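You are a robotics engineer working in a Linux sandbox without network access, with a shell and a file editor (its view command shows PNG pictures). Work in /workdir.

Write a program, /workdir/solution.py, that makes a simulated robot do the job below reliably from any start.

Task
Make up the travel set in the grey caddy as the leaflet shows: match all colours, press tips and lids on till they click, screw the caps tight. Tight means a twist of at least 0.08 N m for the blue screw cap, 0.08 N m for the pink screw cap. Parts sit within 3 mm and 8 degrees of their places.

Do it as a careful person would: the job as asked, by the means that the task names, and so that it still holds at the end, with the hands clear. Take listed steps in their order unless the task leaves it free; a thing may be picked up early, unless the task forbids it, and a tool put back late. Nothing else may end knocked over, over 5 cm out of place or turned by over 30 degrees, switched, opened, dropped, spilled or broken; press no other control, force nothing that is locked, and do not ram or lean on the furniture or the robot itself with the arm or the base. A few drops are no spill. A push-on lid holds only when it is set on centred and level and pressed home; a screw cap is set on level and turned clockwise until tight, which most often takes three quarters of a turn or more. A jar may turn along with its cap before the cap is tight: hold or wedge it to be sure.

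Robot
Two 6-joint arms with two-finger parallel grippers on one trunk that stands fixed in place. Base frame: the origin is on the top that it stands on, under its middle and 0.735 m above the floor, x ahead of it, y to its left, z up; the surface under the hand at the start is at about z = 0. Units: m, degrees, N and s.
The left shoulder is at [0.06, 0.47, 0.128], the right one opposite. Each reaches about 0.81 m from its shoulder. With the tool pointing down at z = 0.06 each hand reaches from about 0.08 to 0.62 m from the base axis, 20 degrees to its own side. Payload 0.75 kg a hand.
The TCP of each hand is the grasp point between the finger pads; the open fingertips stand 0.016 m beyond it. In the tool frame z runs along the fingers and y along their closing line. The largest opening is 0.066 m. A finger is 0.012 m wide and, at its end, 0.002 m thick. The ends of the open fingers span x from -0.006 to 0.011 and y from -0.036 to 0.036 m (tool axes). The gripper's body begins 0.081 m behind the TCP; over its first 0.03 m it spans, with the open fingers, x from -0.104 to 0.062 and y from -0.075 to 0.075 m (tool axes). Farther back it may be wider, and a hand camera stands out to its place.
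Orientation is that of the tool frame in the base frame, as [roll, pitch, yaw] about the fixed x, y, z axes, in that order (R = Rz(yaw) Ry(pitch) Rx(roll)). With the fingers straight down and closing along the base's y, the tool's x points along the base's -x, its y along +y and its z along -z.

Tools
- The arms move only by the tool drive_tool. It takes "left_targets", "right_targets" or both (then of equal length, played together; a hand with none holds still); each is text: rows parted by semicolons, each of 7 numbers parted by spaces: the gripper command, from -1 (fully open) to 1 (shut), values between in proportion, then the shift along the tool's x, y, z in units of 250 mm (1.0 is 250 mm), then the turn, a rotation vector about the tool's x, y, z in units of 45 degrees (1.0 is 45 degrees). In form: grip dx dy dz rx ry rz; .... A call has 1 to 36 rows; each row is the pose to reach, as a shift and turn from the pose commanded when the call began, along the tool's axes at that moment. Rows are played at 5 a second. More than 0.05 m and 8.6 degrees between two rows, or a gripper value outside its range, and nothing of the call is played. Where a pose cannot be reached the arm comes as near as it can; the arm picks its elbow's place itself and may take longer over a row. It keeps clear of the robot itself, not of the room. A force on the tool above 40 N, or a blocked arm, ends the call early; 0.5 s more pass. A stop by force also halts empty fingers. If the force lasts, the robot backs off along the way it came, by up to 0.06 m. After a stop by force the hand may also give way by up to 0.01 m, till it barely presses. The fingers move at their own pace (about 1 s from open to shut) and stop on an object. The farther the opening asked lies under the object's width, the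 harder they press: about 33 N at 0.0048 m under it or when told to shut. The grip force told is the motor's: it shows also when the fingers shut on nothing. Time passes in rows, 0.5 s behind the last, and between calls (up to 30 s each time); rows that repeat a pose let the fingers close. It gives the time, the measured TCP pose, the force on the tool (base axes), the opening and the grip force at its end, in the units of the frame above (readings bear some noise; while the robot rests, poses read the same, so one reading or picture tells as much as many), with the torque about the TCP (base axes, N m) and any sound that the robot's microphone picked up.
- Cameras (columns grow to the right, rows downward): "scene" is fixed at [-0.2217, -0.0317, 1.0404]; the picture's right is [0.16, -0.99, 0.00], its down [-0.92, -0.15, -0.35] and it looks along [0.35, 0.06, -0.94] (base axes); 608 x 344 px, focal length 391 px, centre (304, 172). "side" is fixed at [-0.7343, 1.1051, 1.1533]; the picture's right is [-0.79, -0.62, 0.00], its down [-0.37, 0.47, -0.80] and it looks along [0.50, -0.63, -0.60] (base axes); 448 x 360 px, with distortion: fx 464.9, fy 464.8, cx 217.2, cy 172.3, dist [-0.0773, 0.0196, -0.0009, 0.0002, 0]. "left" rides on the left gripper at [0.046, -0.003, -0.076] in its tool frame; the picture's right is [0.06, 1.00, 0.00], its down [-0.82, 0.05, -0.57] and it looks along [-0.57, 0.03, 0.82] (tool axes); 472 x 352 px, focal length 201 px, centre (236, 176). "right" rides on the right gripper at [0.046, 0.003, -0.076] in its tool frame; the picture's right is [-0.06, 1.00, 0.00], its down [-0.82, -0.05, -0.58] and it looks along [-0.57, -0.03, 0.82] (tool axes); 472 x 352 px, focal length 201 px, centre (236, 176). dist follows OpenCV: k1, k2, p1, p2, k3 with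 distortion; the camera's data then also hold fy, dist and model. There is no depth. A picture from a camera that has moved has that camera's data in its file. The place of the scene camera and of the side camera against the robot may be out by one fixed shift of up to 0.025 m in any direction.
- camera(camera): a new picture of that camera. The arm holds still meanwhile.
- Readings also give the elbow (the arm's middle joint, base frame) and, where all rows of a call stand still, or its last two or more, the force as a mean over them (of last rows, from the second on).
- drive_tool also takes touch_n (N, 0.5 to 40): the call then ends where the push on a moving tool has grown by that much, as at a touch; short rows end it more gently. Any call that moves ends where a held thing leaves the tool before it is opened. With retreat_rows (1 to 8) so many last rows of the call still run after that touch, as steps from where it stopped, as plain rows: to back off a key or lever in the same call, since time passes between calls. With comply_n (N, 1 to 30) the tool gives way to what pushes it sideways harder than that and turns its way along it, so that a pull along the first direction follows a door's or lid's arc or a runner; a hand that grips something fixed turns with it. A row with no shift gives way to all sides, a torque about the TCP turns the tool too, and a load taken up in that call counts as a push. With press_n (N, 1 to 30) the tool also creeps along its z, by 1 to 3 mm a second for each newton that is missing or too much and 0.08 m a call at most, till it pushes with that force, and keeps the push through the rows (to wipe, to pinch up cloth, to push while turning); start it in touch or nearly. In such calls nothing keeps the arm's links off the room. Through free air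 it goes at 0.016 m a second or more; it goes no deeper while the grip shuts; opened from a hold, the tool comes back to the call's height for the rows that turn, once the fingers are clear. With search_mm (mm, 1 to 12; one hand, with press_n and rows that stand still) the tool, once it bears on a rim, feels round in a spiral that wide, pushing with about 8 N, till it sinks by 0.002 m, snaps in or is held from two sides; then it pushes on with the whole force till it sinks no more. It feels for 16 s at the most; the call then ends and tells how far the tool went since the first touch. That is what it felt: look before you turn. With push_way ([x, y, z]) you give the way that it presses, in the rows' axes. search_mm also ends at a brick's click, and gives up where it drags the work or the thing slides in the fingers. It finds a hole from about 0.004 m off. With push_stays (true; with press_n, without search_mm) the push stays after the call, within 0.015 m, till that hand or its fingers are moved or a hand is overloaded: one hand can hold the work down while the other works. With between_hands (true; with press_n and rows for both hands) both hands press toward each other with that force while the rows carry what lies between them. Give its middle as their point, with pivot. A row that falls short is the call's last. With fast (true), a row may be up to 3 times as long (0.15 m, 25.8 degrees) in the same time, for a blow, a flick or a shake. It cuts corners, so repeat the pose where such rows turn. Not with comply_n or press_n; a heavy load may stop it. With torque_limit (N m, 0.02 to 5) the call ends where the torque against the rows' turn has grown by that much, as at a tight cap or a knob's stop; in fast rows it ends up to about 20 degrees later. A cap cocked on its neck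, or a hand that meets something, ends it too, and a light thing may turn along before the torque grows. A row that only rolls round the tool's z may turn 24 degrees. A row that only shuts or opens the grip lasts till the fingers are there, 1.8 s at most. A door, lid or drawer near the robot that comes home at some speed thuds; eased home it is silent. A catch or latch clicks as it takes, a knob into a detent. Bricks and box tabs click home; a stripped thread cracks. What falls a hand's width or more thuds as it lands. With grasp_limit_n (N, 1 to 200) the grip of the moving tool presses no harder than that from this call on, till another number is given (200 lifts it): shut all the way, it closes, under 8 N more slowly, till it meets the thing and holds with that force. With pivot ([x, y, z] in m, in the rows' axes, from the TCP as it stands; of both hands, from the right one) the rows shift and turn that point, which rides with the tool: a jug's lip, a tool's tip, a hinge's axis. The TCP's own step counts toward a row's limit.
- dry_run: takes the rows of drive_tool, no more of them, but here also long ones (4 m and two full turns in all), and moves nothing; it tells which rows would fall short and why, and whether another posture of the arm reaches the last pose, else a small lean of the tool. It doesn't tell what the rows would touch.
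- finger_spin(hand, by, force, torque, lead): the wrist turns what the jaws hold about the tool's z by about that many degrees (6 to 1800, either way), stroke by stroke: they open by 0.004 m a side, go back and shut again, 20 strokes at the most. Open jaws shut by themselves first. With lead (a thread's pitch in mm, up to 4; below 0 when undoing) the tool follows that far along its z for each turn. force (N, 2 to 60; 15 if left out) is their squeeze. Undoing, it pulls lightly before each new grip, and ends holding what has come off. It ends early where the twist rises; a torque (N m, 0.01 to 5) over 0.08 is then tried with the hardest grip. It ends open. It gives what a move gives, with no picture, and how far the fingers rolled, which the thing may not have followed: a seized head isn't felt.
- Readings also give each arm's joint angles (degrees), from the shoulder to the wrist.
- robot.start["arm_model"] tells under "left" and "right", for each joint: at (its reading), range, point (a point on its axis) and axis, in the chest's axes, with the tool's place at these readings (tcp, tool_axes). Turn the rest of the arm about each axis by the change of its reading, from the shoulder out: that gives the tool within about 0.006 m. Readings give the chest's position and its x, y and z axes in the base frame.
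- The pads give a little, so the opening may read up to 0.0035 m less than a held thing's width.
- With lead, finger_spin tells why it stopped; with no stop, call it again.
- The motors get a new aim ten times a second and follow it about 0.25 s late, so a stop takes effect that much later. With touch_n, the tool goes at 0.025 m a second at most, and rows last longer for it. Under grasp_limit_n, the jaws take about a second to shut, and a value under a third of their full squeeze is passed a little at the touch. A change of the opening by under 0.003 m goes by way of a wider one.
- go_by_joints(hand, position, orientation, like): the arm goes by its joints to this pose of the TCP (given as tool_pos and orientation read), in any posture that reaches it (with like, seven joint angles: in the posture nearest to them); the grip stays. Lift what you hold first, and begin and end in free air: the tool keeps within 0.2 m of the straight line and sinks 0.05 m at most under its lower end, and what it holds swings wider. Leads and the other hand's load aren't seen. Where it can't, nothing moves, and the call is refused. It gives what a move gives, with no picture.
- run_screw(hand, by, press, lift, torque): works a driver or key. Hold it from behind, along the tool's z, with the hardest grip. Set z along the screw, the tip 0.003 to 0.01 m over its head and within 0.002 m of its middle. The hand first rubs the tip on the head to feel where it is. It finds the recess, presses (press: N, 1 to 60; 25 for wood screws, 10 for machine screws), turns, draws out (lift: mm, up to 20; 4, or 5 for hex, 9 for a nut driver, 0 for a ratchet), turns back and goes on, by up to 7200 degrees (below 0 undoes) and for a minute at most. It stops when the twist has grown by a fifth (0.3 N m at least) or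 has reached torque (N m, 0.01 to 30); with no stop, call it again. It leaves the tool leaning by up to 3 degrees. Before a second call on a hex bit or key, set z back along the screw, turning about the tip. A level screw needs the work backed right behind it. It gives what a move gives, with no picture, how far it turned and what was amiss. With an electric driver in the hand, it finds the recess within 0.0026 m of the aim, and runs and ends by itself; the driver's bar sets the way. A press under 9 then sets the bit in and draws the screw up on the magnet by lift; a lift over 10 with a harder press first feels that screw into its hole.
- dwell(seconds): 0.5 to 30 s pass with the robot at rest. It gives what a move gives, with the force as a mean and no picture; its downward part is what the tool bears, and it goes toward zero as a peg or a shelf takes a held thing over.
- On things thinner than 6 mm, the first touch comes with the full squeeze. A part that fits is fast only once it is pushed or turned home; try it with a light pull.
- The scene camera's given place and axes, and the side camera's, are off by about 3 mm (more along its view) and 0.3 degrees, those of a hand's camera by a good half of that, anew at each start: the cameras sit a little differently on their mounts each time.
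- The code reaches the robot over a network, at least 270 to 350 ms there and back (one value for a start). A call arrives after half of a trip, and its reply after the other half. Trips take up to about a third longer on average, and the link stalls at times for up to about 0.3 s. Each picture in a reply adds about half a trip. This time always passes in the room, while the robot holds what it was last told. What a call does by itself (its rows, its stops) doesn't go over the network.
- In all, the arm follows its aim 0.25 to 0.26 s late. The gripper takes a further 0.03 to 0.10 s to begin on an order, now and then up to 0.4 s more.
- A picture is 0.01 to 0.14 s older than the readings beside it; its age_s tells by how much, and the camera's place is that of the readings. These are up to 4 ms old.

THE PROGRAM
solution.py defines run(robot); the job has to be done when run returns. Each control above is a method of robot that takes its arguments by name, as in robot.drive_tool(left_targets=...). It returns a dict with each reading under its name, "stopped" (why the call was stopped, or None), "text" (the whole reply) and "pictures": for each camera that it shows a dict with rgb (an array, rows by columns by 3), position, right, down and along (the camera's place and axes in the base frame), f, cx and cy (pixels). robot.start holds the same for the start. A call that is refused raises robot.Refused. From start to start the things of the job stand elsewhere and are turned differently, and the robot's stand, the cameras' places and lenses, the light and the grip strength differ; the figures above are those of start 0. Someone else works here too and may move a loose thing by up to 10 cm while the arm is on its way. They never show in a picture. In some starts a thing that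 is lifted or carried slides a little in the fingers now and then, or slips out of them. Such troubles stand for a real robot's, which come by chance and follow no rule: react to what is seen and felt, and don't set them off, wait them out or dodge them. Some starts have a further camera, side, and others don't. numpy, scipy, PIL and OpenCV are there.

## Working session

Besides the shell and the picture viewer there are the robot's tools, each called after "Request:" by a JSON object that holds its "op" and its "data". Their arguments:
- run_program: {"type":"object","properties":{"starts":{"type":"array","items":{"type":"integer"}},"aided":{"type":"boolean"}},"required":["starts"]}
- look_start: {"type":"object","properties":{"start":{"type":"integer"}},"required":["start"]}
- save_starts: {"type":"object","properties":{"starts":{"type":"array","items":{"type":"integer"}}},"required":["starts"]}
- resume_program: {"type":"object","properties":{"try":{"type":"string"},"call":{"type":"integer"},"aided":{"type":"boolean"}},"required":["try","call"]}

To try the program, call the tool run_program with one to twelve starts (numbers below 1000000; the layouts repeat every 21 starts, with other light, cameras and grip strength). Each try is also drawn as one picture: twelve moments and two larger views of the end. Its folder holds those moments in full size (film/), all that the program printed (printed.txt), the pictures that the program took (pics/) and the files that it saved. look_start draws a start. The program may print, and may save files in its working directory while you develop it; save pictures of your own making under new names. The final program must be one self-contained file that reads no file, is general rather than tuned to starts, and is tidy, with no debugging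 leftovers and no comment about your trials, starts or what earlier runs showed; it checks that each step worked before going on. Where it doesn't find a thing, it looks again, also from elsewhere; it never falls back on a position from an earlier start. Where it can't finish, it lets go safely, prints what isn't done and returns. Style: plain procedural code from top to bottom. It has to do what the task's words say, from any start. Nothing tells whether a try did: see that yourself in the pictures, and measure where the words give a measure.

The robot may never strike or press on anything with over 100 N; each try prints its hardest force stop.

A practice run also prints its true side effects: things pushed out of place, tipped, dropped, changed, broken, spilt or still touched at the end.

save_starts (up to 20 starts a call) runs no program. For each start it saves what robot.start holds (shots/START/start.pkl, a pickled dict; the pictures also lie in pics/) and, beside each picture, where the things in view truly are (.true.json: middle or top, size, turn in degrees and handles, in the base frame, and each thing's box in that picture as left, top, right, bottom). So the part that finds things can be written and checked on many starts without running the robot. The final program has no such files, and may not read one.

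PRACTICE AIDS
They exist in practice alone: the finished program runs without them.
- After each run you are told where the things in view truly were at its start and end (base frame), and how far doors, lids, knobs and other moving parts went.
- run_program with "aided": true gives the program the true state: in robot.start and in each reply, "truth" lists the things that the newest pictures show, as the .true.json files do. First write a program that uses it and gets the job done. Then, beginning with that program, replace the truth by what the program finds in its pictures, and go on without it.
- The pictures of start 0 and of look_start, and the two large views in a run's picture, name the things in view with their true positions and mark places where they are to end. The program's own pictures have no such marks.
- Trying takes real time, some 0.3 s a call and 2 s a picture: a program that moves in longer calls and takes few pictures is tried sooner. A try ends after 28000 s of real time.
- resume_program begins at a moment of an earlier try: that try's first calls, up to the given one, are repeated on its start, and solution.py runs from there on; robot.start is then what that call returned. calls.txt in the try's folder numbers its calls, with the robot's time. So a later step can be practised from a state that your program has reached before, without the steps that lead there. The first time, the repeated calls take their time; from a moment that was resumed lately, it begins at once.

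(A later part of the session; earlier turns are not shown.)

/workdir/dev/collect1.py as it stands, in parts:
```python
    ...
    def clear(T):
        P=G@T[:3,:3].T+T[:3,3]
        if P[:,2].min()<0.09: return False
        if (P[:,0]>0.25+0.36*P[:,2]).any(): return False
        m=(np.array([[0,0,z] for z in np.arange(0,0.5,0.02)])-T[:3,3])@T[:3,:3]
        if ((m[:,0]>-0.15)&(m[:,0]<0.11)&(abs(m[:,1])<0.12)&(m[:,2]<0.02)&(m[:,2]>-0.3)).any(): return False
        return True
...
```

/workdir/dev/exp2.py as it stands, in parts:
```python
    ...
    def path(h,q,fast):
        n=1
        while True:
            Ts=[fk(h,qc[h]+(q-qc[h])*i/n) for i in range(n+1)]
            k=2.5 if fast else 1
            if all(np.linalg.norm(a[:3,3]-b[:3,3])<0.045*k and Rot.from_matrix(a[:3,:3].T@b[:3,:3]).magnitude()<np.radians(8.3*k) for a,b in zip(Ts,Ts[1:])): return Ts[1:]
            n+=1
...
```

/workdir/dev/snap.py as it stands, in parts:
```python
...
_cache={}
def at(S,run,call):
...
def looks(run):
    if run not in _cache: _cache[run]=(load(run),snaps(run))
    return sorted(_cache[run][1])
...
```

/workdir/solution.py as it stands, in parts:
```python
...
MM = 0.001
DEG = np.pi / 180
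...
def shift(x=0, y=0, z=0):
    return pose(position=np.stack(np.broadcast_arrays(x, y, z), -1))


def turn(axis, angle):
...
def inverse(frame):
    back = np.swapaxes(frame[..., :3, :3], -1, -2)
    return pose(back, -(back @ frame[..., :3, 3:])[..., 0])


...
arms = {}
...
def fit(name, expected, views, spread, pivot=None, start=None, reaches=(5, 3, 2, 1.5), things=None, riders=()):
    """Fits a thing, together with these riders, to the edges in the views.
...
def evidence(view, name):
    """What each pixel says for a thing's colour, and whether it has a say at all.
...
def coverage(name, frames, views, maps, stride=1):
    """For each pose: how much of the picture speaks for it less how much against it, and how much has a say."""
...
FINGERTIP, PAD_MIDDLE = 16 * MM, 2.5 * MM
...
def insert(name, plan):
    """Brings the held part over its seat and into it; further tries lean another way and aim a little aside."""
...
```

```bash
cd /workdir; awk -F'[][ ]' '$2>=145 && $2<=212' runs/026_start106/dbg.txt | cut -c1-200 | head -150; cat t57.py | head -50
```

```text
[145 235]   caddy False 0.85 275.78 [0.1 -0.4 0.7 -0.0 -0.3 0.1]
[145 235]   host pink bottle 0.78 37.65 [0.1 -0.1 -0.0 0.2 0.1 -0.1]
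[145 235]   in seat pink tip 0.28 14.29 free 25.09 [-0.0 0.7 -0.4 -5.3 -4.0 -0.1] [-0.3 0.9 5.8 -0.6 -0.6 -0.0]
[145 235]   bare 0.03339386 0.33 [0.0] [0.0]
[145 235] ==  blue tip lost
[148 238]   review blue cap 1.00 50.64 [0.1 1.3 0.2]
[148 238]   review pink cap 0.98 49.21 [0.2 -0.4 0.3]
[148 238]   review applicator 0.76 43.73 [0.3 -1.8 -0.1]
[148 238]   hunt blue tip [170.1 222.1 20.0] ([95.8 228.3 13.9] 0.73 0.60 23.28 1)
[151 243]   review pink cap 0.98 71.53 [0.4 0.4 -2.1]
[151 243]   review applicator 0.93 15.66 [1.1 -3.1 0.0]
[151 243]   hunt blue tip [95.8 228.3 13.9] ([96.7 227.6 15.0] 0.76 0.64 52.42 2)
[151 243] ==  blue tip loose
[151 243] PLAN blue tip cost=4.22 hand=left slant=1.26 spin=0.00 opening=0.03 release=0.02 turn=4.19 (0 17 2 11) from [96.7 227.6 15.0] 104.04
[153 252]   review blue tip 0.91 44.13 [0.4 -0.0 0.2]
[153 252]   review pink cap 1.00 17.20 [0.8 0.6 -0.1]
[153 252]   review applicator 0.38 2.58 [2.0 0.9 0.1]
[155 254]   loose blue tip 0.90 48.63 [-0.1 0.1 0.0 0.2 0.1 -0.6] tilt 103.96
[157 256]   loose blue tip 0.81 98.92 [0.1 -0.1 -0.1 -0.0 0.1 0.1] tilt 103.90
[158 259]     trim [1.0 1.7 1.2] [-0.1 -0.1 0.0]
[159 260]     trim [-0.6 0.9 -1.5] [0.3 -0.2 -0.3]
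[160 261]     trim [-0.6 -0.5 1.0] [-0.1 0.3 -0.2]
[162 262]   loose blue tip 0.77 150.46 [-0.0 0.1 0.2 -0.0 -0.1 0.1] tilt 103.97
[163 264]   gripped 9.20
[163 264]   hold [-0.9 -0.0 1.5 0.2 0.0 0.1]
[164 264]   held blue tip 0.08 5.91 [0.1 -0.2 0.0 0.0 -0.0 -0.0]
[167 271]   held blue tip 0.12 8.11 [-0.3 0.4 -0.0 -0.0 -0.0 -0.0]
[167 271]   caddy False 0.79 163.74 [-0.9 0.1 0.0 0.1 0.1 -0.1]
[167 271]   host blue bottle 0.68 36.46 [-0.2 0.2 -0.0 -0.8 -0.1 -0.0]
[167 271]   way [0.2 -1.0 0.0] [0.2 -1.0 -0.0]
[169 273]   held blue tip 0.12 8.19 [-0.3 0.0 -0.0 0.0 0.0 -0.0]
[169 273]   caddy False 0.77 183.48 [0.2 0.3 -0.1 0.0 -0.1 0.1]
[169 273]   host blue bottle 0.76 56.95 [-0.3 0.2 -0.1 -0.6 -0.1 0.1]
[169 273]     trim [-1.1 -0.1 -1.1] [-0.2 0.2 0.1]
[170 275]     trim [-1.0 1.1 0.8] [0.2 0.0 -0.2]
[171 276]     trim [-0.5 0.6 0.7] [0.0 -0.2 -0.2]
[172 277]     trim [-0.2 -0.8 1.0] [-0.4 -0.1 -0.1]
[173 279]   hover [-1.6 0.4 3.4 0.5 12.8 -0.0]
[174 280]   dip [-1.8 1.1 1.9 0.7 12.4 -0.5] 8.20
[175 282]   slide [1.4 2.8 2.3 0.2 12.8 0.3] 4.50
[176 284]   straight [1.7 2.7 2.2 0.3 -0.7 -0.2] 7.80
[177 286]   sink [1.8 2.4 2.2 -0.0 -1.1 -0.2] 9.30
[180 289]   held blue tip 0.19 13.46 [-0.1 0.1 -0.0 -0.0 0.0 -0.0]
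[180 289]   caddy False 0.59 127.04 [0.6 2.5 0.6 0.3 -0.7 -0.1]
[180 289]   host blue bottle 0.69 48.98 [-0.0 -0.1 -0.1 -0.5 -1.0 -0.1]
[180 289]     trim [-0.2 0.8 0.2] [0.4 -1.3 -0.9]
[181 291]     trim [-0.1 -0.7 -0.5] [-0.0 -0.3 0.0]
[181 291]   hover [-2.0 0.5 4.5 -0.2 13.2 -0.0]
[182 293]   dip [-2.2 0.9 2.9 0.4 12.2 -0.5] 7.80
[183 295]   slide [1.9 2.2 0.7 0.2 12.8 0.2] 3.20
[184 297]   straight [1.5 2.9 0.3 0.7 -0.5 -0.3] 1.00
[185 298]   sink [1.0 2.1 0.4 -0.2 -0.9 -0.1] 8.90
[188 301]   held blue tip 0.18 11.95 [-0.2 -0.1 -0.0 0.0 0.0 -0.0]
[188 301]   caddy False 0.70 165.31 [-0.3 -2.4 0.1 0.2 -0.1 -0.1]
[188 301]   host blue bottle 0.75 55.82 [-0.2 0.1 0.0 -0.1 -0.6 0.1]
[188 301]     trim [1.4 -4.1 -2.2] [-0.1 0.6 0.2]
[189 303]     trim [1.1 0.6 -2.5] [0.6 0.2 0.6]
[190 305]     trim [0.4 1.1 -1.9] [0.2 -0.3 -0.1]
[190 305]   EARLY 4.86 6.10
[193 308]   held blue tip 0.26 18.16 [0.2 -0.7 0.0 0.0 0.0 -0.2]
[193 308]   caddy False 0.81 162.98 [-1.0 -1.4 -0.4 0.2 0.3 -0.3]
[193 308]   host blue bottle 0.86 59.90 [-0.1 0.1 0.0 -0.3 -0.4 0.5]
[193 308]     trim [0.4 -0.4 0.3] [-0.5 1.0 0.2]
[193 308]   hover [-2.1 -0.0 3.7 1.1 12.7 -0.1]
[194 310]   dip [-3.3 -0.5 -0.4 0.5 12.6 -0.8] 7.10
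[195 312]   slide [0.6 1.3 -2.6 0.6 13.0 0.1] 1.50
[196 314]   straight [0.9 2.8 -2.8 1.0 -0.4 0.1] 0.70
[197 316]   sink [0.9 1.3 -3.2 -0.0 -0.5 -0.1] 6.60
[198 317]   press 7.00 [1.2 3.8 -3.7 0.3 -1.6 -1.5] 15.70
[199 319]   press 11.09 [4.3 13.4 -17.2 2.6 -3.9 -3.0] 15.00
[203 323]   caddy False 0.78 131.32 [0.4 0.4 -0.3 0.2 0.1 0.0]
[203 323]   host blue bottle 0.74 31.70 [-0.2 0.1 0.0 -0.6 -0.2 0.2]
[203 323]   in seat blue tip 0.30 14.24 free 15.10 [0.7 2.8 -0.2 1.5 -8.3 -0.7] [0.2 -0.1 -1.1 0.2 0.1 -0.0]
[203 323]   bare -0.076786995 0.00 [-69.2] [86.5]
[203 323] ==  blue tip lost
[206 327]   caddy False 0.86 277.74 [0.9 0.7 0.0 0.3 0.1 0.0]
[206 327]   host blue bottle 0.90 44.63 [-0.1 0.1 0.0 -0.3 -0.3 0.0]
[206 327]   in seat blue tip 0.39 11.68 free 11.58 [0.5 1.3 0.5 -6.9 -2.1 -0.2] [0.1 0.1 -2.5 -0.1 0.1 0.0]
[206 327]   bare 0.4020691 0.03 [-48.9] [61.2]
[206 327]   review blue cap 1.00 31.79 [-2.0 0.2 -1.0]
[206 327]   review green lid 1.00 30.19 [-0.7 1.1 -0.9]
[206 327]   hunt blue tip [171.5 28.7 40.2] ([175.0 51.3 6.7] 0.66 0.94 24.41 1)
[209 332]   caddy False 0.73 243.70 [0.0 -0.1 0.5 0.2 0.3 0.3]
[209 332]   host blue bottle 0.82 52.95 [-0.0 -0.0 0.0 -0.3 -0.2 0.0]
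[209 332]   in seat blue tip 0.33 14.46 free 35.46 [-1.1 -2.0 1.1 9.8 -6.3 0.7] [0.0 -0.3 -0.9 0.1 -0.1 0.0]
[209 332]   bare 0.968874 0.23 [-14.2] [17.7]
[209 332]   review blue cap 1.00 31.82 [2.4 3.1 -0.4]
[209 332]   review green lid 0.95 30.05 [1.2 0.7 0.1]
[209 332]   review applicator 0.61 10.70 [-1.8 1.1 -0.0]
[209 332]   hunt blue tip [175.0 51.3 6.7] ([175.0 51.3 6.7] 0.66 0.94 24.40 1)
[212 336]   caddy False 0.82 234.94 [-0.4 0.2 1.0 0.2 0.4 -0.1]
[212 336]   host blue bottle 1.00 57.69 [-0.2 0.0 -0.0 -0.2 0.1 0.1]
[212 336]   in seat blue tip 0.58 22.82 free 23.51 [-0.2 1.4 1.4 2.8 -0.5 0.0] [-0.2 0.3 -1.2 -0.1 -0.1 0.0]
[212 336]   bare 0.7515049 0.10 [0.0] [0.0]
[212 336]   review blue cap 1.00 32.43 [-0.7 -3.6 0.5]
[212 336]   review green lid 0.97 28.01 [-0.6 -1.7 -0.5]
[212 336]   review applicator 0.81 64.89 [0.3 4.0 -0.1]
[212 336]   hunt blue tip [175.0 51.3 6.7] ([175.2 51.3 7.1] 0.71 0.96 53.64 2)
[212 336] ==  blue tip loose
[212 336] PLAN blue tip None None from [175.2 51.3 7.1] 104.01
[212 336] TROUBLE blue tip no hand can take the blue tip
[212 336] ==  blue tip lost
import sys;sys.path.insert(0,'dev')
from snap import *
import solution as S
S.dbg=lambda *a:0
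# t57.py name run:call ... : raw and overlay crops
name=sys.argv[1];ims=[]
for a in sys.argv[2:]:
    run,c=a.split(':');run='019_start'+run if len(run)<3 else run;v=at(S,run,int(c))
    for d in (0,1):
        im=patch_of(S,v,name,S.place[name],250,draw=d);cv2.putText(im,a[-7:],(4,16),0,0.5,(0,255,255),2);ims.append(im)
sheet(ims,6)
```

```bash
cd /workdir; export OMP_NUM_THREADS=1 OPENBLAS_NUM_THREADS=1; python t57.py "blue tip" 026_start106:155 026_start106:162 026_start106:164 026_start106:167 026_start106:180 026_start106:193; awk -F'[][ ]' '$2>=60 && $2<=145' runs/026_start106/dbg.txt | grep "==\|TROUBLE\|PLAN" | cut -c1-200
```

```text
[76 132] ==  pink bottle loose
[76 132] PLAN pink bottle cost=0.01 hand=left slant=0.00 spin=4.71 opening=0.04 release=0.04 turn=-3.14 (0 38 7 26) from [-35.3 183.5 33.9] 0.20
[109 181] ==  blue tip loose
[109 181] PLAN blue tip cost=0.03 hand=left slant=0.00 spin=0.00 opening=0.03 release=0.02 turn=4.71 (0 15.50 3 11) from [169.8 222.5 21.1] 0.03
[113 188] TROUBLE blue tip the blue tip is not where it was
[114 191] ==  pink tip loose
[114 191] PLAN pink tip cost=0.57 hand=left slant=-0.21 spin=1.57 opening=0.03 release=0.02 turn=-0.79 (0 15.50 3 11) from [51.7 331.9 13.6] 0.01
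[145 235] ==  blue tip lost
```

View /workdir/v/a.png

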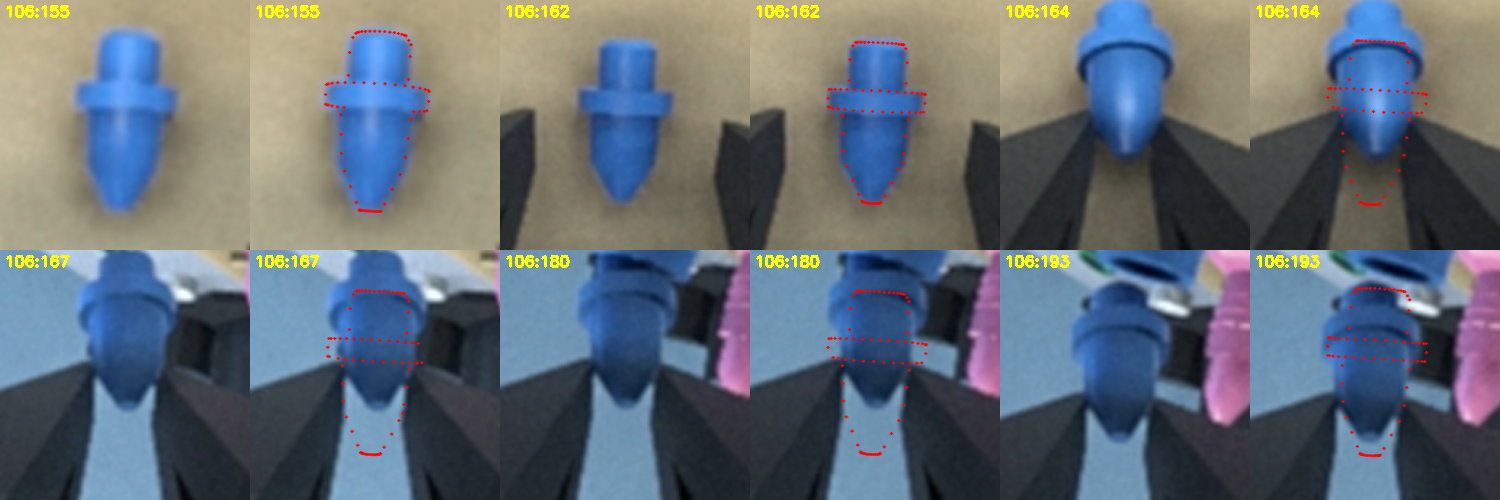

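```bash
cd /workdir; sed -n 121,216p src/4_see.py; sed -n 99,200p src/5_find.py; cat dev/snap.py
```

```text
def edges_in_view(name, frame, view, things):
    """The edges of a thing that should show: points on it, pixels, outward normals, colour mixes and weights."""
    edges = SHAPES[name]['edges']
    sight = mapped(inverse(frame), view['camera'][:3, 3]) - edges[:, :3]
    first, second = ((edges[:, k:k + 3] * sight).sum(1) > 0 for k in (6, 9))
    edges = edges[np.where(edges[:, 18] == 2, first | second, first != second)]
    if name == 'white lid':
        # Only a face that looks up is whiter than its surroundings.
        edges[:, 15:18] *= (edges[:, 8:9] + edges[:, 11:12]) * frame[Z, Z] > 0.5
    outward = np.where(edges[:, 18:] == 2, edges[:, 12:15], unit(edges[:, 6:9] + edges[:, 9:12]))
    seen = inverse(view['camera']) @ frame
    at, ahead, out = (pixels(view, mapped(seen, edges[:, :3] + step)) for step in (0, edges[:, 3:6], outward * 1e-4))
    normals = unit((ahead - at)[:, ::-1] * [1, -1])
    normals *= np.where((normals * (out - at)).sum(1) < 0, -1, 1)[:, None]
    points = mapped(frame, edges[:, :3])
    keep = mapped(seen, edges[:, :3])[:, Z] > 0.02
    for step in (-2.5, 2.5):
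        keep &= ~behind_fingers(view, points, at + step * normals)
    keep[keep] = ~hidden(view, points[keep], {**things, name: frame})
    return edges[keep, :3], at[keep], normals[keep], edges[keep, 15:18], np.minimum(length(ahead - at)[keep] / 2, 1.5)


def find_edges(view, at, normals, mixes, reach):
    """How far along its normal each edge truly lies, and how distinct it is there."""
    steps = np.arange(-reach - 1.5, reach + 1.6, 0.5)
    line = at[:, None] + steps[:, None] * normals[:, None]
    along = normals[:, None, ::-1] * [0.7, -0.7]
    colours = sum(sample(view['rgb'], line + k * along, 0, cv2.INTER_CUBIC) for k in (-1, 0, 1)) / 3
    drops = (2 * (colours[:, 1:-3] - colours[:, 3:-1]) + colours[:, :-4] - colours[:, 4:]) / 4
    slope = np.where(mixes.any(1)[:, None], (drops * mixes[:, None]).sum(2), abs(drops.mean(2)))
    before, peak, after = slope[:, :-2], slope[:, 1:-1], slope[:, 2:]
    steps = steps[3:-3]
    merit = np.sqrt(np.clip(peak - 3, 0, 40)) * np.exp(-(steps / reach) ** 2) * (peak >= before) * (peak >= after)
    best = np.arange(len(at)), merit.argmax(1)
    fine = 0.25 * (before[best] - after[best]) / np.minimum(before[best] - 2 * peak[best] + after[best], -1e-6)
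    return steps[best[1]] + np.clip(fine, -0.5, 0.5), np.clip(peak[best] / 14, 0, 1) * (merit[best] > 0)


def ring_tones(view, face, radii, things):
    """Log brightness along rings on a round face that looks along its z (a row for each), and how well the view shows them."""
    sight = mapped(inverse(face), view['camera'][:3, 3])
    ring = rotated(turn(Z, np.arange(0, 360, 15) * DEG), [MM, 0, 0])
    points = mapped(face, np.vstack([ring * radius + 0.5 * MM * UP for radius in radii]))
    at = pixels(view, mapped(inverse(view['camera']), points))
    shown = (~behind_fingers(view, points, at) & ~hidden(view, points, things)).reshape(len(radii), -1).all(0)
    tones = np.log(sample(view['rgb'], at).max(1) + 10).reshape(len(radii), -1)
    if shown.mean() < 0.6:
        return tones, 0
    return tones[:, shown], max(unit(sight)[Z] - 0.35, 0) * (0.1 / length(sight)) ** 2


def edge_on(name, frame, view):
    """Whether the thing is the mirror and the camera stands in its plane, so that nothing within that plane can be judged."""
    return name == 'mirror' and abs(mapped(inverse(frame), view['camera'][:3, 3])[Y]) < 0.03


def fit(name, expected, views, spread, pivot=None, start=None, reaches=(5, 3, 2, 1.5), things=None, riders=()):
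    """Fits a thing, together with these riders, to the edges in the views.

    It may move from the expected pose by about spread: mm along and degrees about the axes of pivot. Gives the
    pose, the share of its edges that were found, their number, and what they tell about the move.
    """
    pivot = pose(position=expected[:3, 3]) if pivot is None else pivot
    things = all_but(name) if things is None else things
    stiffness = np.diag(1 / (np.array(spread) * [MM, MM, MM, DEG, DEG, DEG]) ** 2)
    home_pose = inverse(pivot) @ expected
    move = pose() if start is None else inverse(pivot) @ start @ inverse(home_pose)
    members = {name: home_pose, **{rider: home_pose @ inverse(place[name]) @ place[rider] for rider in riders}}
    for reach in reaches:
        found = []
        for view in views:
            for member, frame in members.items():
                points, at, normals, mixes, sizes = edges_in_view(member, pivot @ move @ frame, view, things)
                along, strength = find_edges(view, at, normals, mixes, reach)
                found.append((view, mapped(frame, points), at + along[:, None] * normals, normals, sizes, strength))
        for _ in range(3):
            information, pull, matched, total = np.zeros((6, 6)), np.zeros(6), 0.0, 1e-6
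            for view, points, at, normals, sizes, strength in found:
                seen = inverse(view['camera']) @ pivot
                levers = rotated(move, points)
                local = mapped(seen, levers + move[:3, 3])
                misses = ((pixels(view, local) - at) * normals).sum(1)
                slopes = np.c_[normals, -(normals * local[:, :2]).sum(1) / local[:, 2]] * view['focal'] / local[:, 2:]
                slopes = slopes @ seen[:3, :3]
                rows = np.c_[slopes, np.cross(levers, slopes)]
                if edge_on(name, expected, view):
                    across = np.outer(home_pose[:3, Y], home_pose[:3, Y])
                    rows = np.c_[rows[:, :3] @ across, rows[:, 3:] - rows[:, 3:] @ across]
                weights = sizes * strength / (1 + (misses / (0.3 * reach)) ** 2) / 0.5 ** 2
                information += rows.T @ (rows * weights[:, None])
                pull += rows.T @ (weights * misses)
                matched += (sizes * (strength > 0.3) * (abs(misses) < 0.8)).sum()
                total += sizes.sum()
            move = nudged(move, -np.linalg.solve(information + stiffness, pull + stiffness @ offset(move, pose())))
    return {'pose': pivot @ move @ home_pose, 'share': matched / total, 'count': matched, 'total': total, 'information': information,
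            'move': offset(move, pose()) / [MM, MM, MM, DEG, DEG, DEG]}
RESTS = {'bottle': ((0, 90), (50,)), 'cap': ((0, 90, 180), ()), 'tip': ((0, 104, 65), ()), 'lid': ((0, 90, 180), (20,)),
         'case': ((0,), ()), 'applicator': ((90,), (0,)), 'mirror': ((90,), (0,)), 'board': ((0,), ())}
# What each board holds upright, and where.
HOLDERS = {'left board': ('applicator', (0, 65, 8)), 'right board': ('mirror', (0, 66, 8))}
HELD_UPRIGHT = ('applicator', 'mirror')
# The turn about its axis that leaves a part as it was; those not named are round.
SYMMETRY = {'bottle': 90, 'case': 360, 'mirror': 360}
# Radii of rings that span the hollow of a cap or lid.
HOLLOW = {'cap': (2.5, 4.5, 6.5, 9.7), 'lid': (2, 5, 8, 10, 11.3, 12.5)}
LOOSE = ('blue bottle', 'pink bottle', 'blue cap', 'pink cap', 'blue tip', 'pink tip', 'green lid', 'case', 'white lid')


def kind(name):
    return name.split()[-1]


def middle_of(name, frame):
    return mapped(frame, SHAPES[name]['centre'])


def ground(points):
    """Height of the table, board or caddy under each point."""
    heights = np.zeros(points.shape[:-1])
    for name, top in (('left board', BOARD_TOP), ('right board', BOARD_TOP), ('caddy', CADDY_TOP)):
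        if name in place:
            over = (abs(mapped(inverse(place[name]), points)[..., :2]) < SHAPES[name]['half'][:2] - 1.5 * MM).all(-1)
            heights[over] = top * MM
    return heights


def dropped(name, frames):
    """The poses, raised or lowered till the thing touches the ground."""
    if name in ('leaflet', 'case', *HOLDERS):
        return frames
    points = mapped(frames, SHAPES[name]['hull'])
    return shift(z=(ground(points) - points[..., Z]).max(-1)) @ frames


def silhouette(view, name):
    mask = np.zeros(view['fingers'].shape, np.uint8)
    local = mapped(inverse(view['camera']) @ place[name], SHAPES[name]['hull'])
    if local[:, Z].min() > 0.02:
        outline = cv2.convexHull(np.round(pixels(view, local)).astype(np.int32))
        cv2.polylines(cv2.fillConvexPoly(mask, outline, 1), [outline], True, 1, 3)
    return mask


def evidence(view, name):
    """What each pixel says for a thing's colour, and whether it has a say at all.

    Pixels that the fingers or other parts account for have none; colour on the leaflet or off the table counts less.
    """
    if 'plain' not in view:
        at = np.mgrid[:view['fingers'].shape[0]:4, :view['fingers'].shape[1]:4][::-1].reshape(2, -1).T + 1.5
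        floor, eye = on_level(view, at, 0), view['camera'][:3, 3]
        plain = on_table(floor)
        if name != 'leaflet':
            near, far = mapped(inverse(place['leaflet']), eye), mapped(inverse(place['leaflet']), floor)
            on_panel = near + (far - near) * (near[Z] / (near[Z] - far[:, Z:]))
            plain &= (far[:, Z] > 0) | (abs(on_panel - SHAPES['leaflet']['centre']) > SHAPES['leaflet']['half'])[:, :2].any(1)
        plain = cv2.resize(plain.reshape(-1, (view['fingers'].shape[1] + 3) // 4).astype(np.float32), view['fingers'].shape[::-1])
        if name != 'leaflet':
            view['plain'] = plain
    say = 1 - view['fingers']
    for other in SEATS:
        if other in place and other != name:
            say &= 1 - silhouette(view, other)
    most = 0.4 + 0.6 * (plain if name == 'leaflet' else view['plain'])
    colour = cv2.dilate(tone(view, SHAPES[name]['colour']), np.ones((3, 3) if name == 'case' else (1, 1)))
    return cv2.merge([np.clip(colour, -0.3 if name == 'case' else -0.8, most) * say, say.astype(np.float32)])


def coverage(name, frames, views, maps, stride=1):
    """For each pose: how much of the picture speaks for it less how much against it, and how much has a say."""
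    stride = 1 if name == 'white lid' else stride
    total, skin = np.zeros(frames.shape[:-2] + (2,)), SHAPES[name]['skin'][::stride]
    shows = rotated(frames, unit(skin[:, 3:]))[..., Z] > (0.5 if name == 'white lid' else -2)
    for view, image in zip(views, maps):
        seen = inverse(view['camera']) @ frames
        local, faces = mapped(seen, skin[:, :3]), rotated(seen, skin[:, 3:])
        sizes = np.maximum(-(faces * local).sum(-1), 0) * shows * (local[..., Z] > 0.03) / np.maximum(local[..., Z], 0.03) ** 3
        weight = stride * view['focal'] ** 2 * length(middle_of(name, seen))[..., None] / 0.25
        total += weight * (sample(image, pixels(view, local)) * sizes[..., None]).sum(-2)
    return total[..., 0], total[..., 1]


def views_on(point, views, things):
    """Indices of the views that have the point in sight."""
    chosen = []
    for k, view in enumerate(views):
        local = mapped(inverse(view['camera']), point)
        inside = (abs(pixels(view, local) - view['middle']) < view['middle'] + 20).all()
        if local[Z] > 0.03 and inside and not hidden(view, point[None], things)[0]:
            chosen.append(k)
    return chosen


def rest_poses(name):
    """The ways in which a thing may lie, with the middle of what shows in its colour at the origin."""
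    if name == 'leaflet':
        return turn(Z, np.arange(-120, -59, 10) * DEG) @ turn(X, 62 * DEG) @ shift(*-SHAPES[name]['skin'][:, :3].mean(0))
    about = SHAPES[name]['skin'][:, :3].mean(0)
"State before each look of a run: from snap.pkl, or by replaying the log through the run's own program."
import copy,importlib.util,os,pickle,sys
sys.path.insert(0,'/workdir/dev')
from off import *
def snaps(run,program='/tmp/sol_mock.py'):
    f='/workdir/runs/%s/snap.pkl'%run
    if not os.path.exists(f):
        log=load(run);refs=pickle.load(open('runs/%s/log.pkl'%run,'rb'))[1]
        spec=importlib.util.spec_from_file_location('old',program);O=importlib.util.module_from_spec(spec);spec.loader.exec_module(O)
        O.dbg=lambda *a:0;out={}
        class R:
            class Refused(Exception): pass
            start=log[0][2];k=0
            def __getattr__(s,name):
                def call(**kw):
                    if refs and refs[0][0]==s.k+1 and refs[0][1]==name: raise s.Refused(refs.pop(0)[2])
                    s.k+=1;assert log[s.k][0]==name,(s.k,name,log[s.k][0])
                    if name=='camera': out[s.k]=copy.deepcopy((O.place,O.status,O.arms))
                    return log[s.k][2]
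                return call
        try: O._job(R())
        except AssertionError as e: print('diverged',e)
        pickle.dump(out,open(f,'wb'))
    return pickle.load(open(f,'rb'))
_cache={}
def at(S,run,call):
    "puts the state before that look into S and gives the view"
    if run not in _cache: _cache[run]=(load(run),snaps(run))
    log,sn=_cache[run];p,st,a=copy.deepcopy(sn[call])
    for n in p:
        if n.startswith('real '): S.SHAPES[n]=S.SHAPES[n[5:]]
    S.place.clear();S.place.update(p);S.status.update(st);S.arms.update(a);r=log[call][2]
    class R: camera=staticmethod(lambda camera:r)
    S.session.update(robot=R,work='caddy',astray=False,offered=set(S.SEATS),fast=set(),tried=[],moved=[],vain={n:[] for n in S.SEATS});v=S.look(log[call][1]['camera']);v['call']=call;v['truth']=truths(log,call+1);return v
def looks(run):
    if run not in _cache: _cache[run]=(load(run),snaps(run))
    return sorted(_cache[run][1])
if __name__=='__main__':
    for run in sys.argv[1:]: print(run,len(snaps(run)))
```

```bash
cd /workdir; ls runs | tr '\n' ' '; echo; for r in runs/026_* runs/025_*; do grep " held " $r/dbg.txt | awk -v r=${r#runs/} '{n=$4" "$5; s=$6; c=$7; if ($4=="case"||$4=="mirror"||$4=="applicator"){n=$4; s=$5; c=$6}; if (s<0.45) printf "%s %s %s %s %s; ", r,$1,n,s,c}'; echo; done | cut -c1-900; ls runs/026_start106
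```

```text
002_start0 003_start0 004_start0 004_start13 004_start2 004_start6 005_start0 006_start0 006_start1 006_start2 006_start3 006_start4 006_start5 006_start6 006_start7 006_start8 006_start9 007_start0 007_start10 007_start17 007_start5 008_start1 008_start2 009_start1 009_start2 010_start1 011_start1 012_start1 013_start1 014_start1 014_start2 014_start3 015_start1 015_start2 015_start8 016_start2 017_start2 018_start11 018_start12 018_start13 018_start14 018_start15 018_start16 018_start18 018_start19 018_start6 019_start0 019_start1 019_start2 019_start3 020_start1 020_start2 020_start5 020_start6 021_start10 021_start2 021_start4 021_start5 021_start6 021_start7 022_start1 022_start11 022_start12 022_start13 022_start8 022_start9 023_start10 023_start13 023_start14 023_start15 023_start16 023_start17 023_start18 023_start19 023_start5 023_start8 024_start43 024_start45 024_start47 024_start49 024_start53 024_start56 025_start43 025_start45 025_start48 025_start51 025_start53 025_start56 026_start100 026_start101 026_start102 026_start103 026_start105 026_start106 026_start107 026_start108 026_start109 026_start110 026_start111 026_start20 
026_start100 [287 pink tip 0.37 16.52; 026_start100 [289 pink tip 0.26 12.36; 026_start100 [657 mirror 0.34 22.32; 
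026_start101 [436 white lid 0.43 33.96; 026_start101 [467 mirror 0.41 27.30; 026_start101 [497 applicator 0.35 28.70; 
026_start102 [123 blue tip 0.32 15.49; 026_start102 [126 blue tip 0.37 17.34; 026_start102 [151 pink tip 0.32 22.71; 026_start102 [154 pink tip 0.41 29.57; 
026_start103 [124 blue tip 0.42 20.34; 026_start103 [148 pink tip 0.30 14.68; 026_start103 [150 pink tip 0.31 15.21; 026_start103 [288 pink cap 0.28 31.72; 026_start103 [290 pink cap 0.24 27.23; 026_start103 [297 pink cap 0.25 27.58; 026_start103 [509 mirror 0.43 42.63; 026_start103 [559 applicator 0.44 36.52; 
026_start105 [146 pink tip 0.39 18.35; 026_start105 [149 pink tip 0.24 11.60; 026_start105 [151 pink tip 0.16 7.41; 026_start105 [438 white lid 0.32 25.01; 026_start105 [498 applicator 0.42 34.25; 
026_start106 [129 pink tip 0.41 20.18; 026_start106 [131 pink tip 0.30 14.68; 026_start106 [164 blue tip 0.08 5.91; 026_start106 [167 blue tip 0.12 8.11; 026_start106 [169 blue tip 0.12 8.19; 026_start106 [180 blue tip 0.19 13.46; 026_start106 [188 blue tip 0.18 11.95; 026_start106 [193 blue tip 0.26 18.16; 
026_start107 [119 blue tip 0.42 20.73; 026_start107 [122 blue tip 0.43 20.74; 026_start107 [124 blue tip 0.39 18.88; 
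026_start108 [149 pink tip 0.16 7.64; 026_start108 [151 pink tip 0.20 9.68; 026_start108 [164 pink tip 0.37 18.19; 026_start108 [175 pink tip 0.18 8.31; 026_start108 [185 pink tip 0.32 15.35; 026_start108 [464 white lid 0.39 25.94; 026_start108 [521 applicator 0.39 33.43; 
026_start109 [143 blue tip 0.25 11.70; 026_start109 [168 pink tip 0.28 12.99; 026_start109 [171 pink tip 0.43 20.45; 026_start109 [173 pink tip 0.40 18.16; 026_start109 [534 applicator 0.38 34.64; 
026_start110 [127 blue tip 0.41 26.31; 026_start110 [153 pink tip 0.37 16.73; 026_start110 [165 pink tip 0.37 15.57; 026_start110 [176 pink tip 0.40 18.25; 026_start110 [189 pink tip 0.29 13.05; 
026_start111 [92 pink bottle 0.41 48.62; 026_start111 [145 blue tip 0.43 21.11; 026_start111 [147 blue tip 0.37 18.03; 026_start111 [171 pink tip 0.35 18.04; 026_start111 [173 pink tip 0.24 11.89; 026_start111 [440 case 0.36 45.00; 
026_start20 [123 blue tip 0.38 17.75; 026_start20 [128 blue tip 0.39 18.34; 026_start20 [158 pink tip 0.37 16.99; 026_start20 [492 applicator 0.39 33.32; 
025_start43 [588 white lid 0.00 0.00; 

025_start48 [336 green lid 0.37 20.34; 

025_start53 [200 applicator 0.26 21.36; 025_start53 [432 green lid 0.26 14.69; 025_start53 [528 white lid 0.00 0.00; 
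025_start56 [364 green lid 0.44 22.25; 
calls.txt
ck_applicator.pkl
ck_blue_bottle.pkl
ck_blue_cap.pkl
ck_blue_tip.pkl
ck_case.pkl
ck_green_lid.pkl
ck_mirror.pkl
ck_survey.pkl
dbg.txt
film
film.png
log.pkl
pics
printed.txt
snap.pkl
solution.py
```

```bash
cd /workdir; export OMP_NUM_THREADS=1 OPENBLAS_NUM_THREADS=1; cat > t96.py <<'E'
import sys;sys.path.insert(0,'dev')
from snap import *
import solution as S
from solution import *
S.dbg=lambda *a:0
def wide(name,view,expected,pivot,n=4):
    moves=np.mgrid[-10:11:2,-8:9:2,-45:46:15].reshape(3,-1)
    frames=pivot@shift(moves[0]*MM,0,moves[1]*MM)@turn(Y,moves[2]*DEG)@inverse(pivot)@expected
    gain=coverage(name,frames,[view],[evidence(view,name)],3)[0].reshape(-1,7)
    out=[]
    for j in range(7):
        k=gain[:,j].argmax()*7+j
        f=fit(name,expected,[view],(5,0.3,5,0.3,20,1),pivot,frames[k],(5,3,2,1.5))
        out.append((f,moves[:,k],gain.ravel()[k]))
    return out
run=sys.argv[1]
for c in map(int,sys.argv[2:]):
    v=at(S,run,c);hand=v['hand'];arm=S.arms[hand];name=arm['part']
    expected=v['tool']@arm['anchor'];pivot=v['tool']@shift(PAD_MIDDLE,0,0.011)
    b=fit(name,expected,[v],(0.3,0.3,0.1,0.1,0.2,0.3),pivot,reaches=(3,2,1.5));print(c,name,'%.2f %.1f'%(b['share'],b['count']))
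    for f,m,g in wide(name,v,expected,pivot): print('   ',m,'%.0f'%g,'%.2f %.1f'%(f['share'],f['count']),np.round(f['move'],1))
E
python t96.py 026_start106 164 167 169 193
```

```text
164 blue tip 0.08 5.9
    [ 10   6 -45] 404 0.68 47.1 [ 10.2  -0.4   0.4   0.3 -33.1  -2. ]
    [  8   6 -30] 420 0.68 47.2 [ 10.2  -0.4   0.4   0.3 -33.   -2. ]
    [  8   2 -15] 407 0.68 47.2 [ 10.2  -0.4   0.4   0.3 -33.   -2. ]
    [6 4 0] 364 0.32 21.1 [ 4.6 -0.2  4.2  0.1  1.2 -1.9]
    [ 2  8 15] 372 0.50 33.1 [ 2.2 -0.4  7.4 -0.  22.  -2.1]
    [ 2  6 30] 394 0.46 34.6 [ 4.5 -0.1 -1.6 -0.1 36.8 -2.4]
    [ 2  6 45] 422 0.45 34.9 [ 4.6 -0.2 -2.1 -0.1 37.7 -2.2]
167 blue tip 0.12 8.1
    [ 10   4 -45] 254 0.69 48.4 [ 10.5  -0.4  -0.3   0.2 -34.3  -1.3]
    [ 10   0 -30] 263 0.69 48.3 [ 10.5  -0.4  -0.3   0.2 -34.3  -1.3]
    [  8   2 -15] 254 0.70 49.1 [ 10.5  -0.4  -0.3   0.2 -34.2  -1.3]
    [10 -4  0] 228 0.30 22.7 [ 9.3 -0.  -4.2  0.   5.8 -0.7]
    [ 4  6 15] 236 0.49 33.8 [ 2.6 -0.1  5.8 -0.  23.3 -2.2]
    [ 2  6 30] 279 0.44 31.3 [ 2.9 -0.1  3.9 -0.  30.2 -2.4]
    [ 6 -2 45] 291 0.46 33.1 [ 3.3 -0.   2.6 -0.  30.2 -2.3]
169 blue tip 0.12 8.2
    [  4   8 -45] 206 0.28 18.6 [  8.2   0.3   5.5  -0.1 -54.8   0. ]
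    [  4   8 -30] 215 0.42 29.8 [ 11.5  -0.4  -1.3   0.2 -46.8  -0.6]
    [  4   6 -15] 185 0.57 36.1 [ 10.9  -0.4  -0.6   0.2 -37.4  -0.8]
    [4 6 0] 173 0.38 27.7 [ 6.9 -0.  -4.1  0.  26.2 -0. ]
    [ 4  4 15] 200 0.38 27.6 [ 5.4 -0.1 -0.9 -0.  25.4 -1.5]
    [ 0  8 30] 195 0.41 28.1 [-1.4  0.6 10.7 -0.  33.8  0.3]
    [ 0  6 45] 204 0.46 32.9 [-0.2  0.5  7.1 -0.  40.3  0.9]
193 blue tip 0.26 18.2
    [ 10   0 -45] 218 0.73 52.2 [  8.8  -0.8  -4.8   0.3 -37.1  -1. ]
    [  8   2 -30] 218 0.71 50.8 [  8.8  -0.8  -4.8   0.3 -37.3  -1. ]
    [  2   4 -15] 204 0.73 52.1 [  8.8  -0.8  -4.8   0.3 -37.1  -1. ]
    [0 6 0] 187 0.26 18.4 [ 0.  -0.5  2.   0.1 -2.3 -1.9]
    [ 0  4 15] 200 0.45 31.8 [ 0.7 -0.5 -1.1  0.  25.3 -1.7]
    [ 0  8 30] 212 0.45 31.6 [ 0.7 -0.5 -1.   0.  25.1 -1.6]
    [-2  6 45] 215 0.46 35.8 [-1.3 -0.6  1.3 -0.  38.9 -3. ]
```

```bash
cd /workdir; export OMP_NUM_THREADS=1 OPENBLAS_NUM_THREADS=1; cat > t97.py <<'E'
import sys,os;sys.path.insert(0,'dev')
from snap import *
import snap
import solution as S
from solution import *
S.dbg=lambda *a:0
exec(open('t96.py').read().split("run=sys")[0].split("S.dbg=lambda *a:0")[1])
for run in sys.argv[1:]:
    if not os.path.exists('runs/%s/snap.pkl'%run): continue
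    for c in looks(run):
        log,sn=snap._cache[run];hand=log[c][1]['camera']
        if not sn[c][2][hand]['part']: continue
        v=at(S,run,c);arm=S.arms[hand];name=arm['part']
        if name=='mirror' or 'anchor' not in arm: continue
        expected=v['tool']@arm['anchor'];pivot=v['tool']@shift(PAD_MIDDLE,0,0.011)
        b=fit(name,expected,[v],(0.3,0.3,0.1,0.1,0.2,0.3),pivot,reaches=(3,2,1.5))
        if b['share']>0.55: continue
        f,m,g=max(wide(name,v,expected,pivot),key=lambda t:t[0]['count']*t[0]['share'])
        if f['share']>0.55 and f['count']>1.3*b['count']+5:
            print(run,c,name,'%.2f %.1f'%(b['share'],b['count']),'-> %.2f %.1f'%(f['share'],f['count']),np.round(f['move'],1),flush=True)
    snap._cache.clear()
E
(python t97.py $(cd runs; ls -d 026_start10[0-7] 022*) > /tmp/o1 2>&1 &  python t97.py $(cd runs; ls -d 026_start10[89] 026_start11* 026_start20 023*) > /tmp/o2 2>&1; wait); cat /tmp/o1 /tmp/o2
```

```text
022_start1 471 white lid 0.55 27.4 -> 0.85 52.3 [-2.  -0.2  4.7 -0.   0.5 -0. ]
022_start1 474 white lid 0.41 19.5 -> 0.84 57.2 [ -2.7  -0.2   3.6   0.  -22.6   0.2]
022_start13 284 pink cap 0.51 39.1 -> 0.81 63.4 [-0.1  0.2  3.4 -0.   2.   0.1]
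022_start13 711 case 0.34 68.1 -> 0.76 146.9 [-2.3 -0.1  4.1  0.5  1.2  4.5]
022_start9 151 pink tip 0.47 19.0 -> 0.57 30.2 [ 11.1  -0.2  -6.   -0.  -41.5  -0. ]
022_start9 154 pink tip 0.47 19.2 -> 0.76 34.3 [  2.3   0.2   9.1  -0.  -43.5  -0.4]
022_start9 156 pink tip 0.31 12.8 -> 0.75 34.0 [  2.5   0.2   8.4  -0.  -42.6  -0.3]
026_start101 61 blue bottle 0.48 43.5 -> 0.92 99.5 [ 1.8 -0.   2.1 -0.2 -2.8  0.2]
026_start102 123 blue tip 0.32 15.5 -> 0.61 33.6 [  7.9  -0.1  -7.1  -0.  -40.6  -0.3]
026_start102 126 blue tip 0.37 17.3 -> 0.60 32.0 [ 2.4 -0.  -3.8 -0.  -8.8 -0. ]
026_start102 154 pink tip 0.41 29.6 -> 0.66 47.3 [ -1.2   0.2   1.8  -0.  -15.3  -1.2]
026_start103 288 pink cap 0.28 31.7 -> 0.57 65.9 [ 1.3 -0.3 -0.  -0.   2.8  0.9]
026_start103 297 pink cap 0.25 27.6 -> 0.63 71.8 [-1.6 -0.   0.2  0.   3.5  0.5]
026_start105 146 pink tip 0.39 18.4 -> 0.65 35.4 [  5.5  -0.   -2.1  -0.  -43.3  -0.1]
026_start105 352 case 0.54 63.9 -> 0.82 95.8 [ 1.7  0.1  2.2  0.1  0.7 -0.9]
026_start106 131 pink tip 0.30 14.7 -> 0.55 24.6 [-7.7 -0.2 12.7  0.   2.1  0. ]
026_start106 164 blue tip 0.08 5.9 -> 0.68 47.2 [ 10.2  -0.4   0.4   0.3 -33.   -2. ]
026_start106 167 blue tip 0.12 8.1 -> 0.70 49.1 [ 10.5  -0.4  -0.3   0.2 -34.2  -1.3]
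026_start106 169 blue tip 0.12 8.2 -> 0.57 36.1 [ 10.9  -0.4  -0.6   0.2 -37.4  -0.8]
026_start106 180 blue tip 0.19 13.5 -> 0.61 38.6 [  9.7  -0.3   0.6   0.1 -31.2  -0.4]
026_start106 188 blue tip 0.18 11.9 -> 0.63 39.7 [  9.6  -0.3   1.4   0.1 -32.9  -0.9]
026_start106 193 blue tip 0.26 18.2 -> 0.73 52.2 [  8.8  -0.8  -4.8   0.3 -37.1  -1. ]
026_start106 308 pink cap 0.49 37.6 -> 0.72 58.5 [-0.3 -0.   0.7 -0.1 10.4  0.1]
026_start106 466 white lid 0.53 25.5 -> 0.69 55.5 [  3.7  -0.2   0.8  -0.  -37.6  -0.3]
026_start107 119 blue tip 0.42 20.7 -> 0.67 35.4 [ 3.8  0.2 -7.5 -0.  -4.6 -0. ]
026_start107 122 blue tip 0.43 20.7 -> 0.62 33.7 [  5.5  -0.   -0.2  -0.  -39.8  -0.3]
026_start107 124 blue tip 0.39 18.9 -> 0.59 32.0 [  3.9  -0.1   6.6  -0.  -57.6  -0.1]
023_start10 333 pink cap 0.21 16.0 -> 0.80 59.7 [ 2.4 -0.3 -0.5  0.   1.2  0.2]
023_start10 488 white lid 0.50 24.0 -> 0.66 49.7 [  1.7  -0.1  -0.1  -0.  -21.2  -0.3]
023_start10 511 white lid 0.41 32.0 -> 0.64 49.5 [-3.7 -0.1  5.8 -0.  -1.9 -0. ]
023_start14 477 white lid 0.33 25.7 -> 0.56 44.8 [-0.1  0.2  1.8  0.   5.1 -0.1]
023_start14 588 applicator 0.48 51.6 -> 0.64 73.6 [ 3.  -0.4 -3.6 -0.4 -5.   0.5]
023_start16 125 blue tip 0.42 20.0 -> 0.69 38.2 [  9.    0.2  -6.    0.  -39.5   0. ]
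023_start16 128 blue tip 0.29 13.5 -> 0.57 27.9 [ 1.2 -0.3 -1.6  0.  -6.5  0.1]
023_start16 399 green lid 0.45 27.0 -> 0.80 48.0 [-1.5  0.   1.9 -0.  -7.2  0.1]
023_start17 118 pink bottle 0.38 46.3 -> 0.80 96.3 [ 1.5 -0.4  4.   0.1  0.4 -0.2]
023_start17 231 blue cap 0.53 33.2 -> 0.69 49.9 [ 0.8 -0.5  0.8 -0.2  8.8 -0.1]
023_start17 441 case 0.45 106.5 -> 0.84 212.5 [  0.4   0.1   0.3  -0.2 -12.2  -0.3]
023_start17 444 case 0.40 94.5 -> 0.82 203.5 [  0.5   0.1   0.2  -0.3 -12.4  -0.3]
023_start17 494 white lid 0.50 24.0 -> 0.87 70.5 [  3.8  -0.2  -0.5   0.1 -42.2   1.8]
023_start17 497 white lid 0.37 18.0 -> 0.83 67.5 [  4.   -0.3  -0.7   0.1 -42.7   1.7]
023_start17 552 white lid 0.34 16.5 -> 0.80 64.5 [  6.8  -0.1  -1.2   0.  -44.4   0.9]
023_start17 576 white lid 0.53 25.5 -> 0.76 57.4 [ 0.8 -0.1  4.8 -0.1 24.9 -0. ]
023_start18 127 blue tip 0.38 16.7 -> 0.67 31.5 [  1.5   0.3   5.8  -0.  -42.7  -0.1]
023_start18 157 pink tip 0.35 27.0 -> 0.68 50.3 [ -2.1   0.3   2.3   0.  -14.6  -0. ]
023_start18 237 blue cap 0.52 40.4 -> 0.75 60.1 [ 1.5  0.4 -0.9  0.1  4.7 -0. ]
023_start19 167 pink tip 0.19 8.7 -> 0.74 35.3 [  1.1  -0.1   8.3  -0.  -42.6  -0.1]
023_start19 406 case 0.50 114.5 -> 0.73 168.3 [-0.6  0.2  0.8 -0.2 -0.7  3.6]
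023_start5 144 pink tip 0.47 20.4 -> 0.69 35.5 [  6.9  -0.1  -0.8  -0.  -40.7  -0.3]
023_start5 457 white lid 0.41 31.7 -> 0.57 46.5 [-5.4 -0.2  0.7  0.1 21.5 -0.4]
023_start8 147 pink tip 0.33 15.0 -> 0.69 32.3 [  1.1   0.2   7.3  -0.  -42.2  -0.2]
023_start8 293 blue cap 0.35 28.5 -> 0.88 64.7 [ -2.5   0.1   0.4   0.2 -16.6   0.2]
023_start8 296 blue cap 0.35 28.5 -> 0.97 71.2 [ -2.3   0.1   0.1   0.2 -17.    0.2]
023_start8 300 blue cap 0.31 25.5 -> 0.91 66.7 [ -2.3   0.1   0.2   0.2 -17.    0.3]
023_start8 302 blue cap 0.37 30.0 -> 0.92 67.6 [ -2.3   0.1   0.2   0.2 -16.9   0.2]
023_start8 308 blue cap 0.31 25.5 -> 0.88 61.1 [ -2.3   0.1   0.3   0.2 -16.5   0.2]
026_start108 146 pink tip 0.48 22.7 -> 0.65 35.5 [ 2.7 -0.1 -4.1  0.1 -7.8  0.1]
026_start108 164 pink tip 0.37 18.2 -> 0.68 36.8 [  4.8  -0.2  -0.1  -0.  -41.   -0. ]
026_start108 185 pink tip 0.32 15.4 -> 0.56 29.8 [ 0.6  0.2 -1.3  0.  -9.   0. ]
026_start109 143 blue tip 0.25 11.7 -> 0.81 36.7 [ 2.9  0.2 -0.6 -0.1 -3.2 -0.1]
026_start109 203 blue cap 0.55 34.9 -> 0.76 60.9 [ 1.7  0.   1.4  0.1 18.5 -0.1]
026_start110 151 pink tip 0.45 20.2 -> 0.66 35.6 [ 4.1 -0.3 -6.8  0.  -8.4  0. ]
026_start110 176 pink tip 0.40 18.2 -> 0.60 32.9 [ 5.1 -0.4 -8.5  0.  -8.2  0.1]
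026_start110 213 blue cap 0.51 61.1 -> 0.72 86.1 [0.  0.1 1.4 0.  1.3 0. ]
026_start110 241 blue cap 0.48 35.4 -> 0.77 57.7 [ 0.7  0.1 -2.   0.1 -2.3 -0.7]
026_start111 92 pink bottle 0.41 48.6 -> 0.83 95.0 [ 0.5 -0.4  4.8 -0.1 -5.9  0.1]
026_start111 145 blue tip 0.43 21.1 -> 0.67 33.0 [ -1.1  -0.1  10.6  -0.  -42.5  -0. ]
026_start111 147 blue tip 0.37 18.0 -> 0.68 32.6 [-4.6 -0.2  7.5 -0.  -9.2 -0. ]
026_start111 171 pink tip 0.35 18.0 -> 0.63 32.9 [  1.1  -0.2   6.5   0.  -41.4   0. ]
026_start111 173 pink tip 0.24 11.9 -> 0.65 33.5 [  1.1  -0.1   6.3   0.  -41.2   0.1]
026_start20 123 blue tip 0.38 17.7 -> 0.60 30.0 [-1.3  0.1  2.1  0.   7.7  0. ]
026_start20 205 blue cap 0.48 36.5 -> 0.66 53.0 [ 0.8 -0.1 -1.4  0.2  1.4  0.1]
```

```bash
cd /workdir; export OMP_NUM_THREADS=1 OPENBLAS_NUM_THREADS=1; python t57.py "pink tip" 026_start105:146 026_start105:149 026_start105:151 026_start108:146 026_start108:149 026_start108:175 026_start111:168 026_start111:171 026_start111:173
```

```text
(no output)
```

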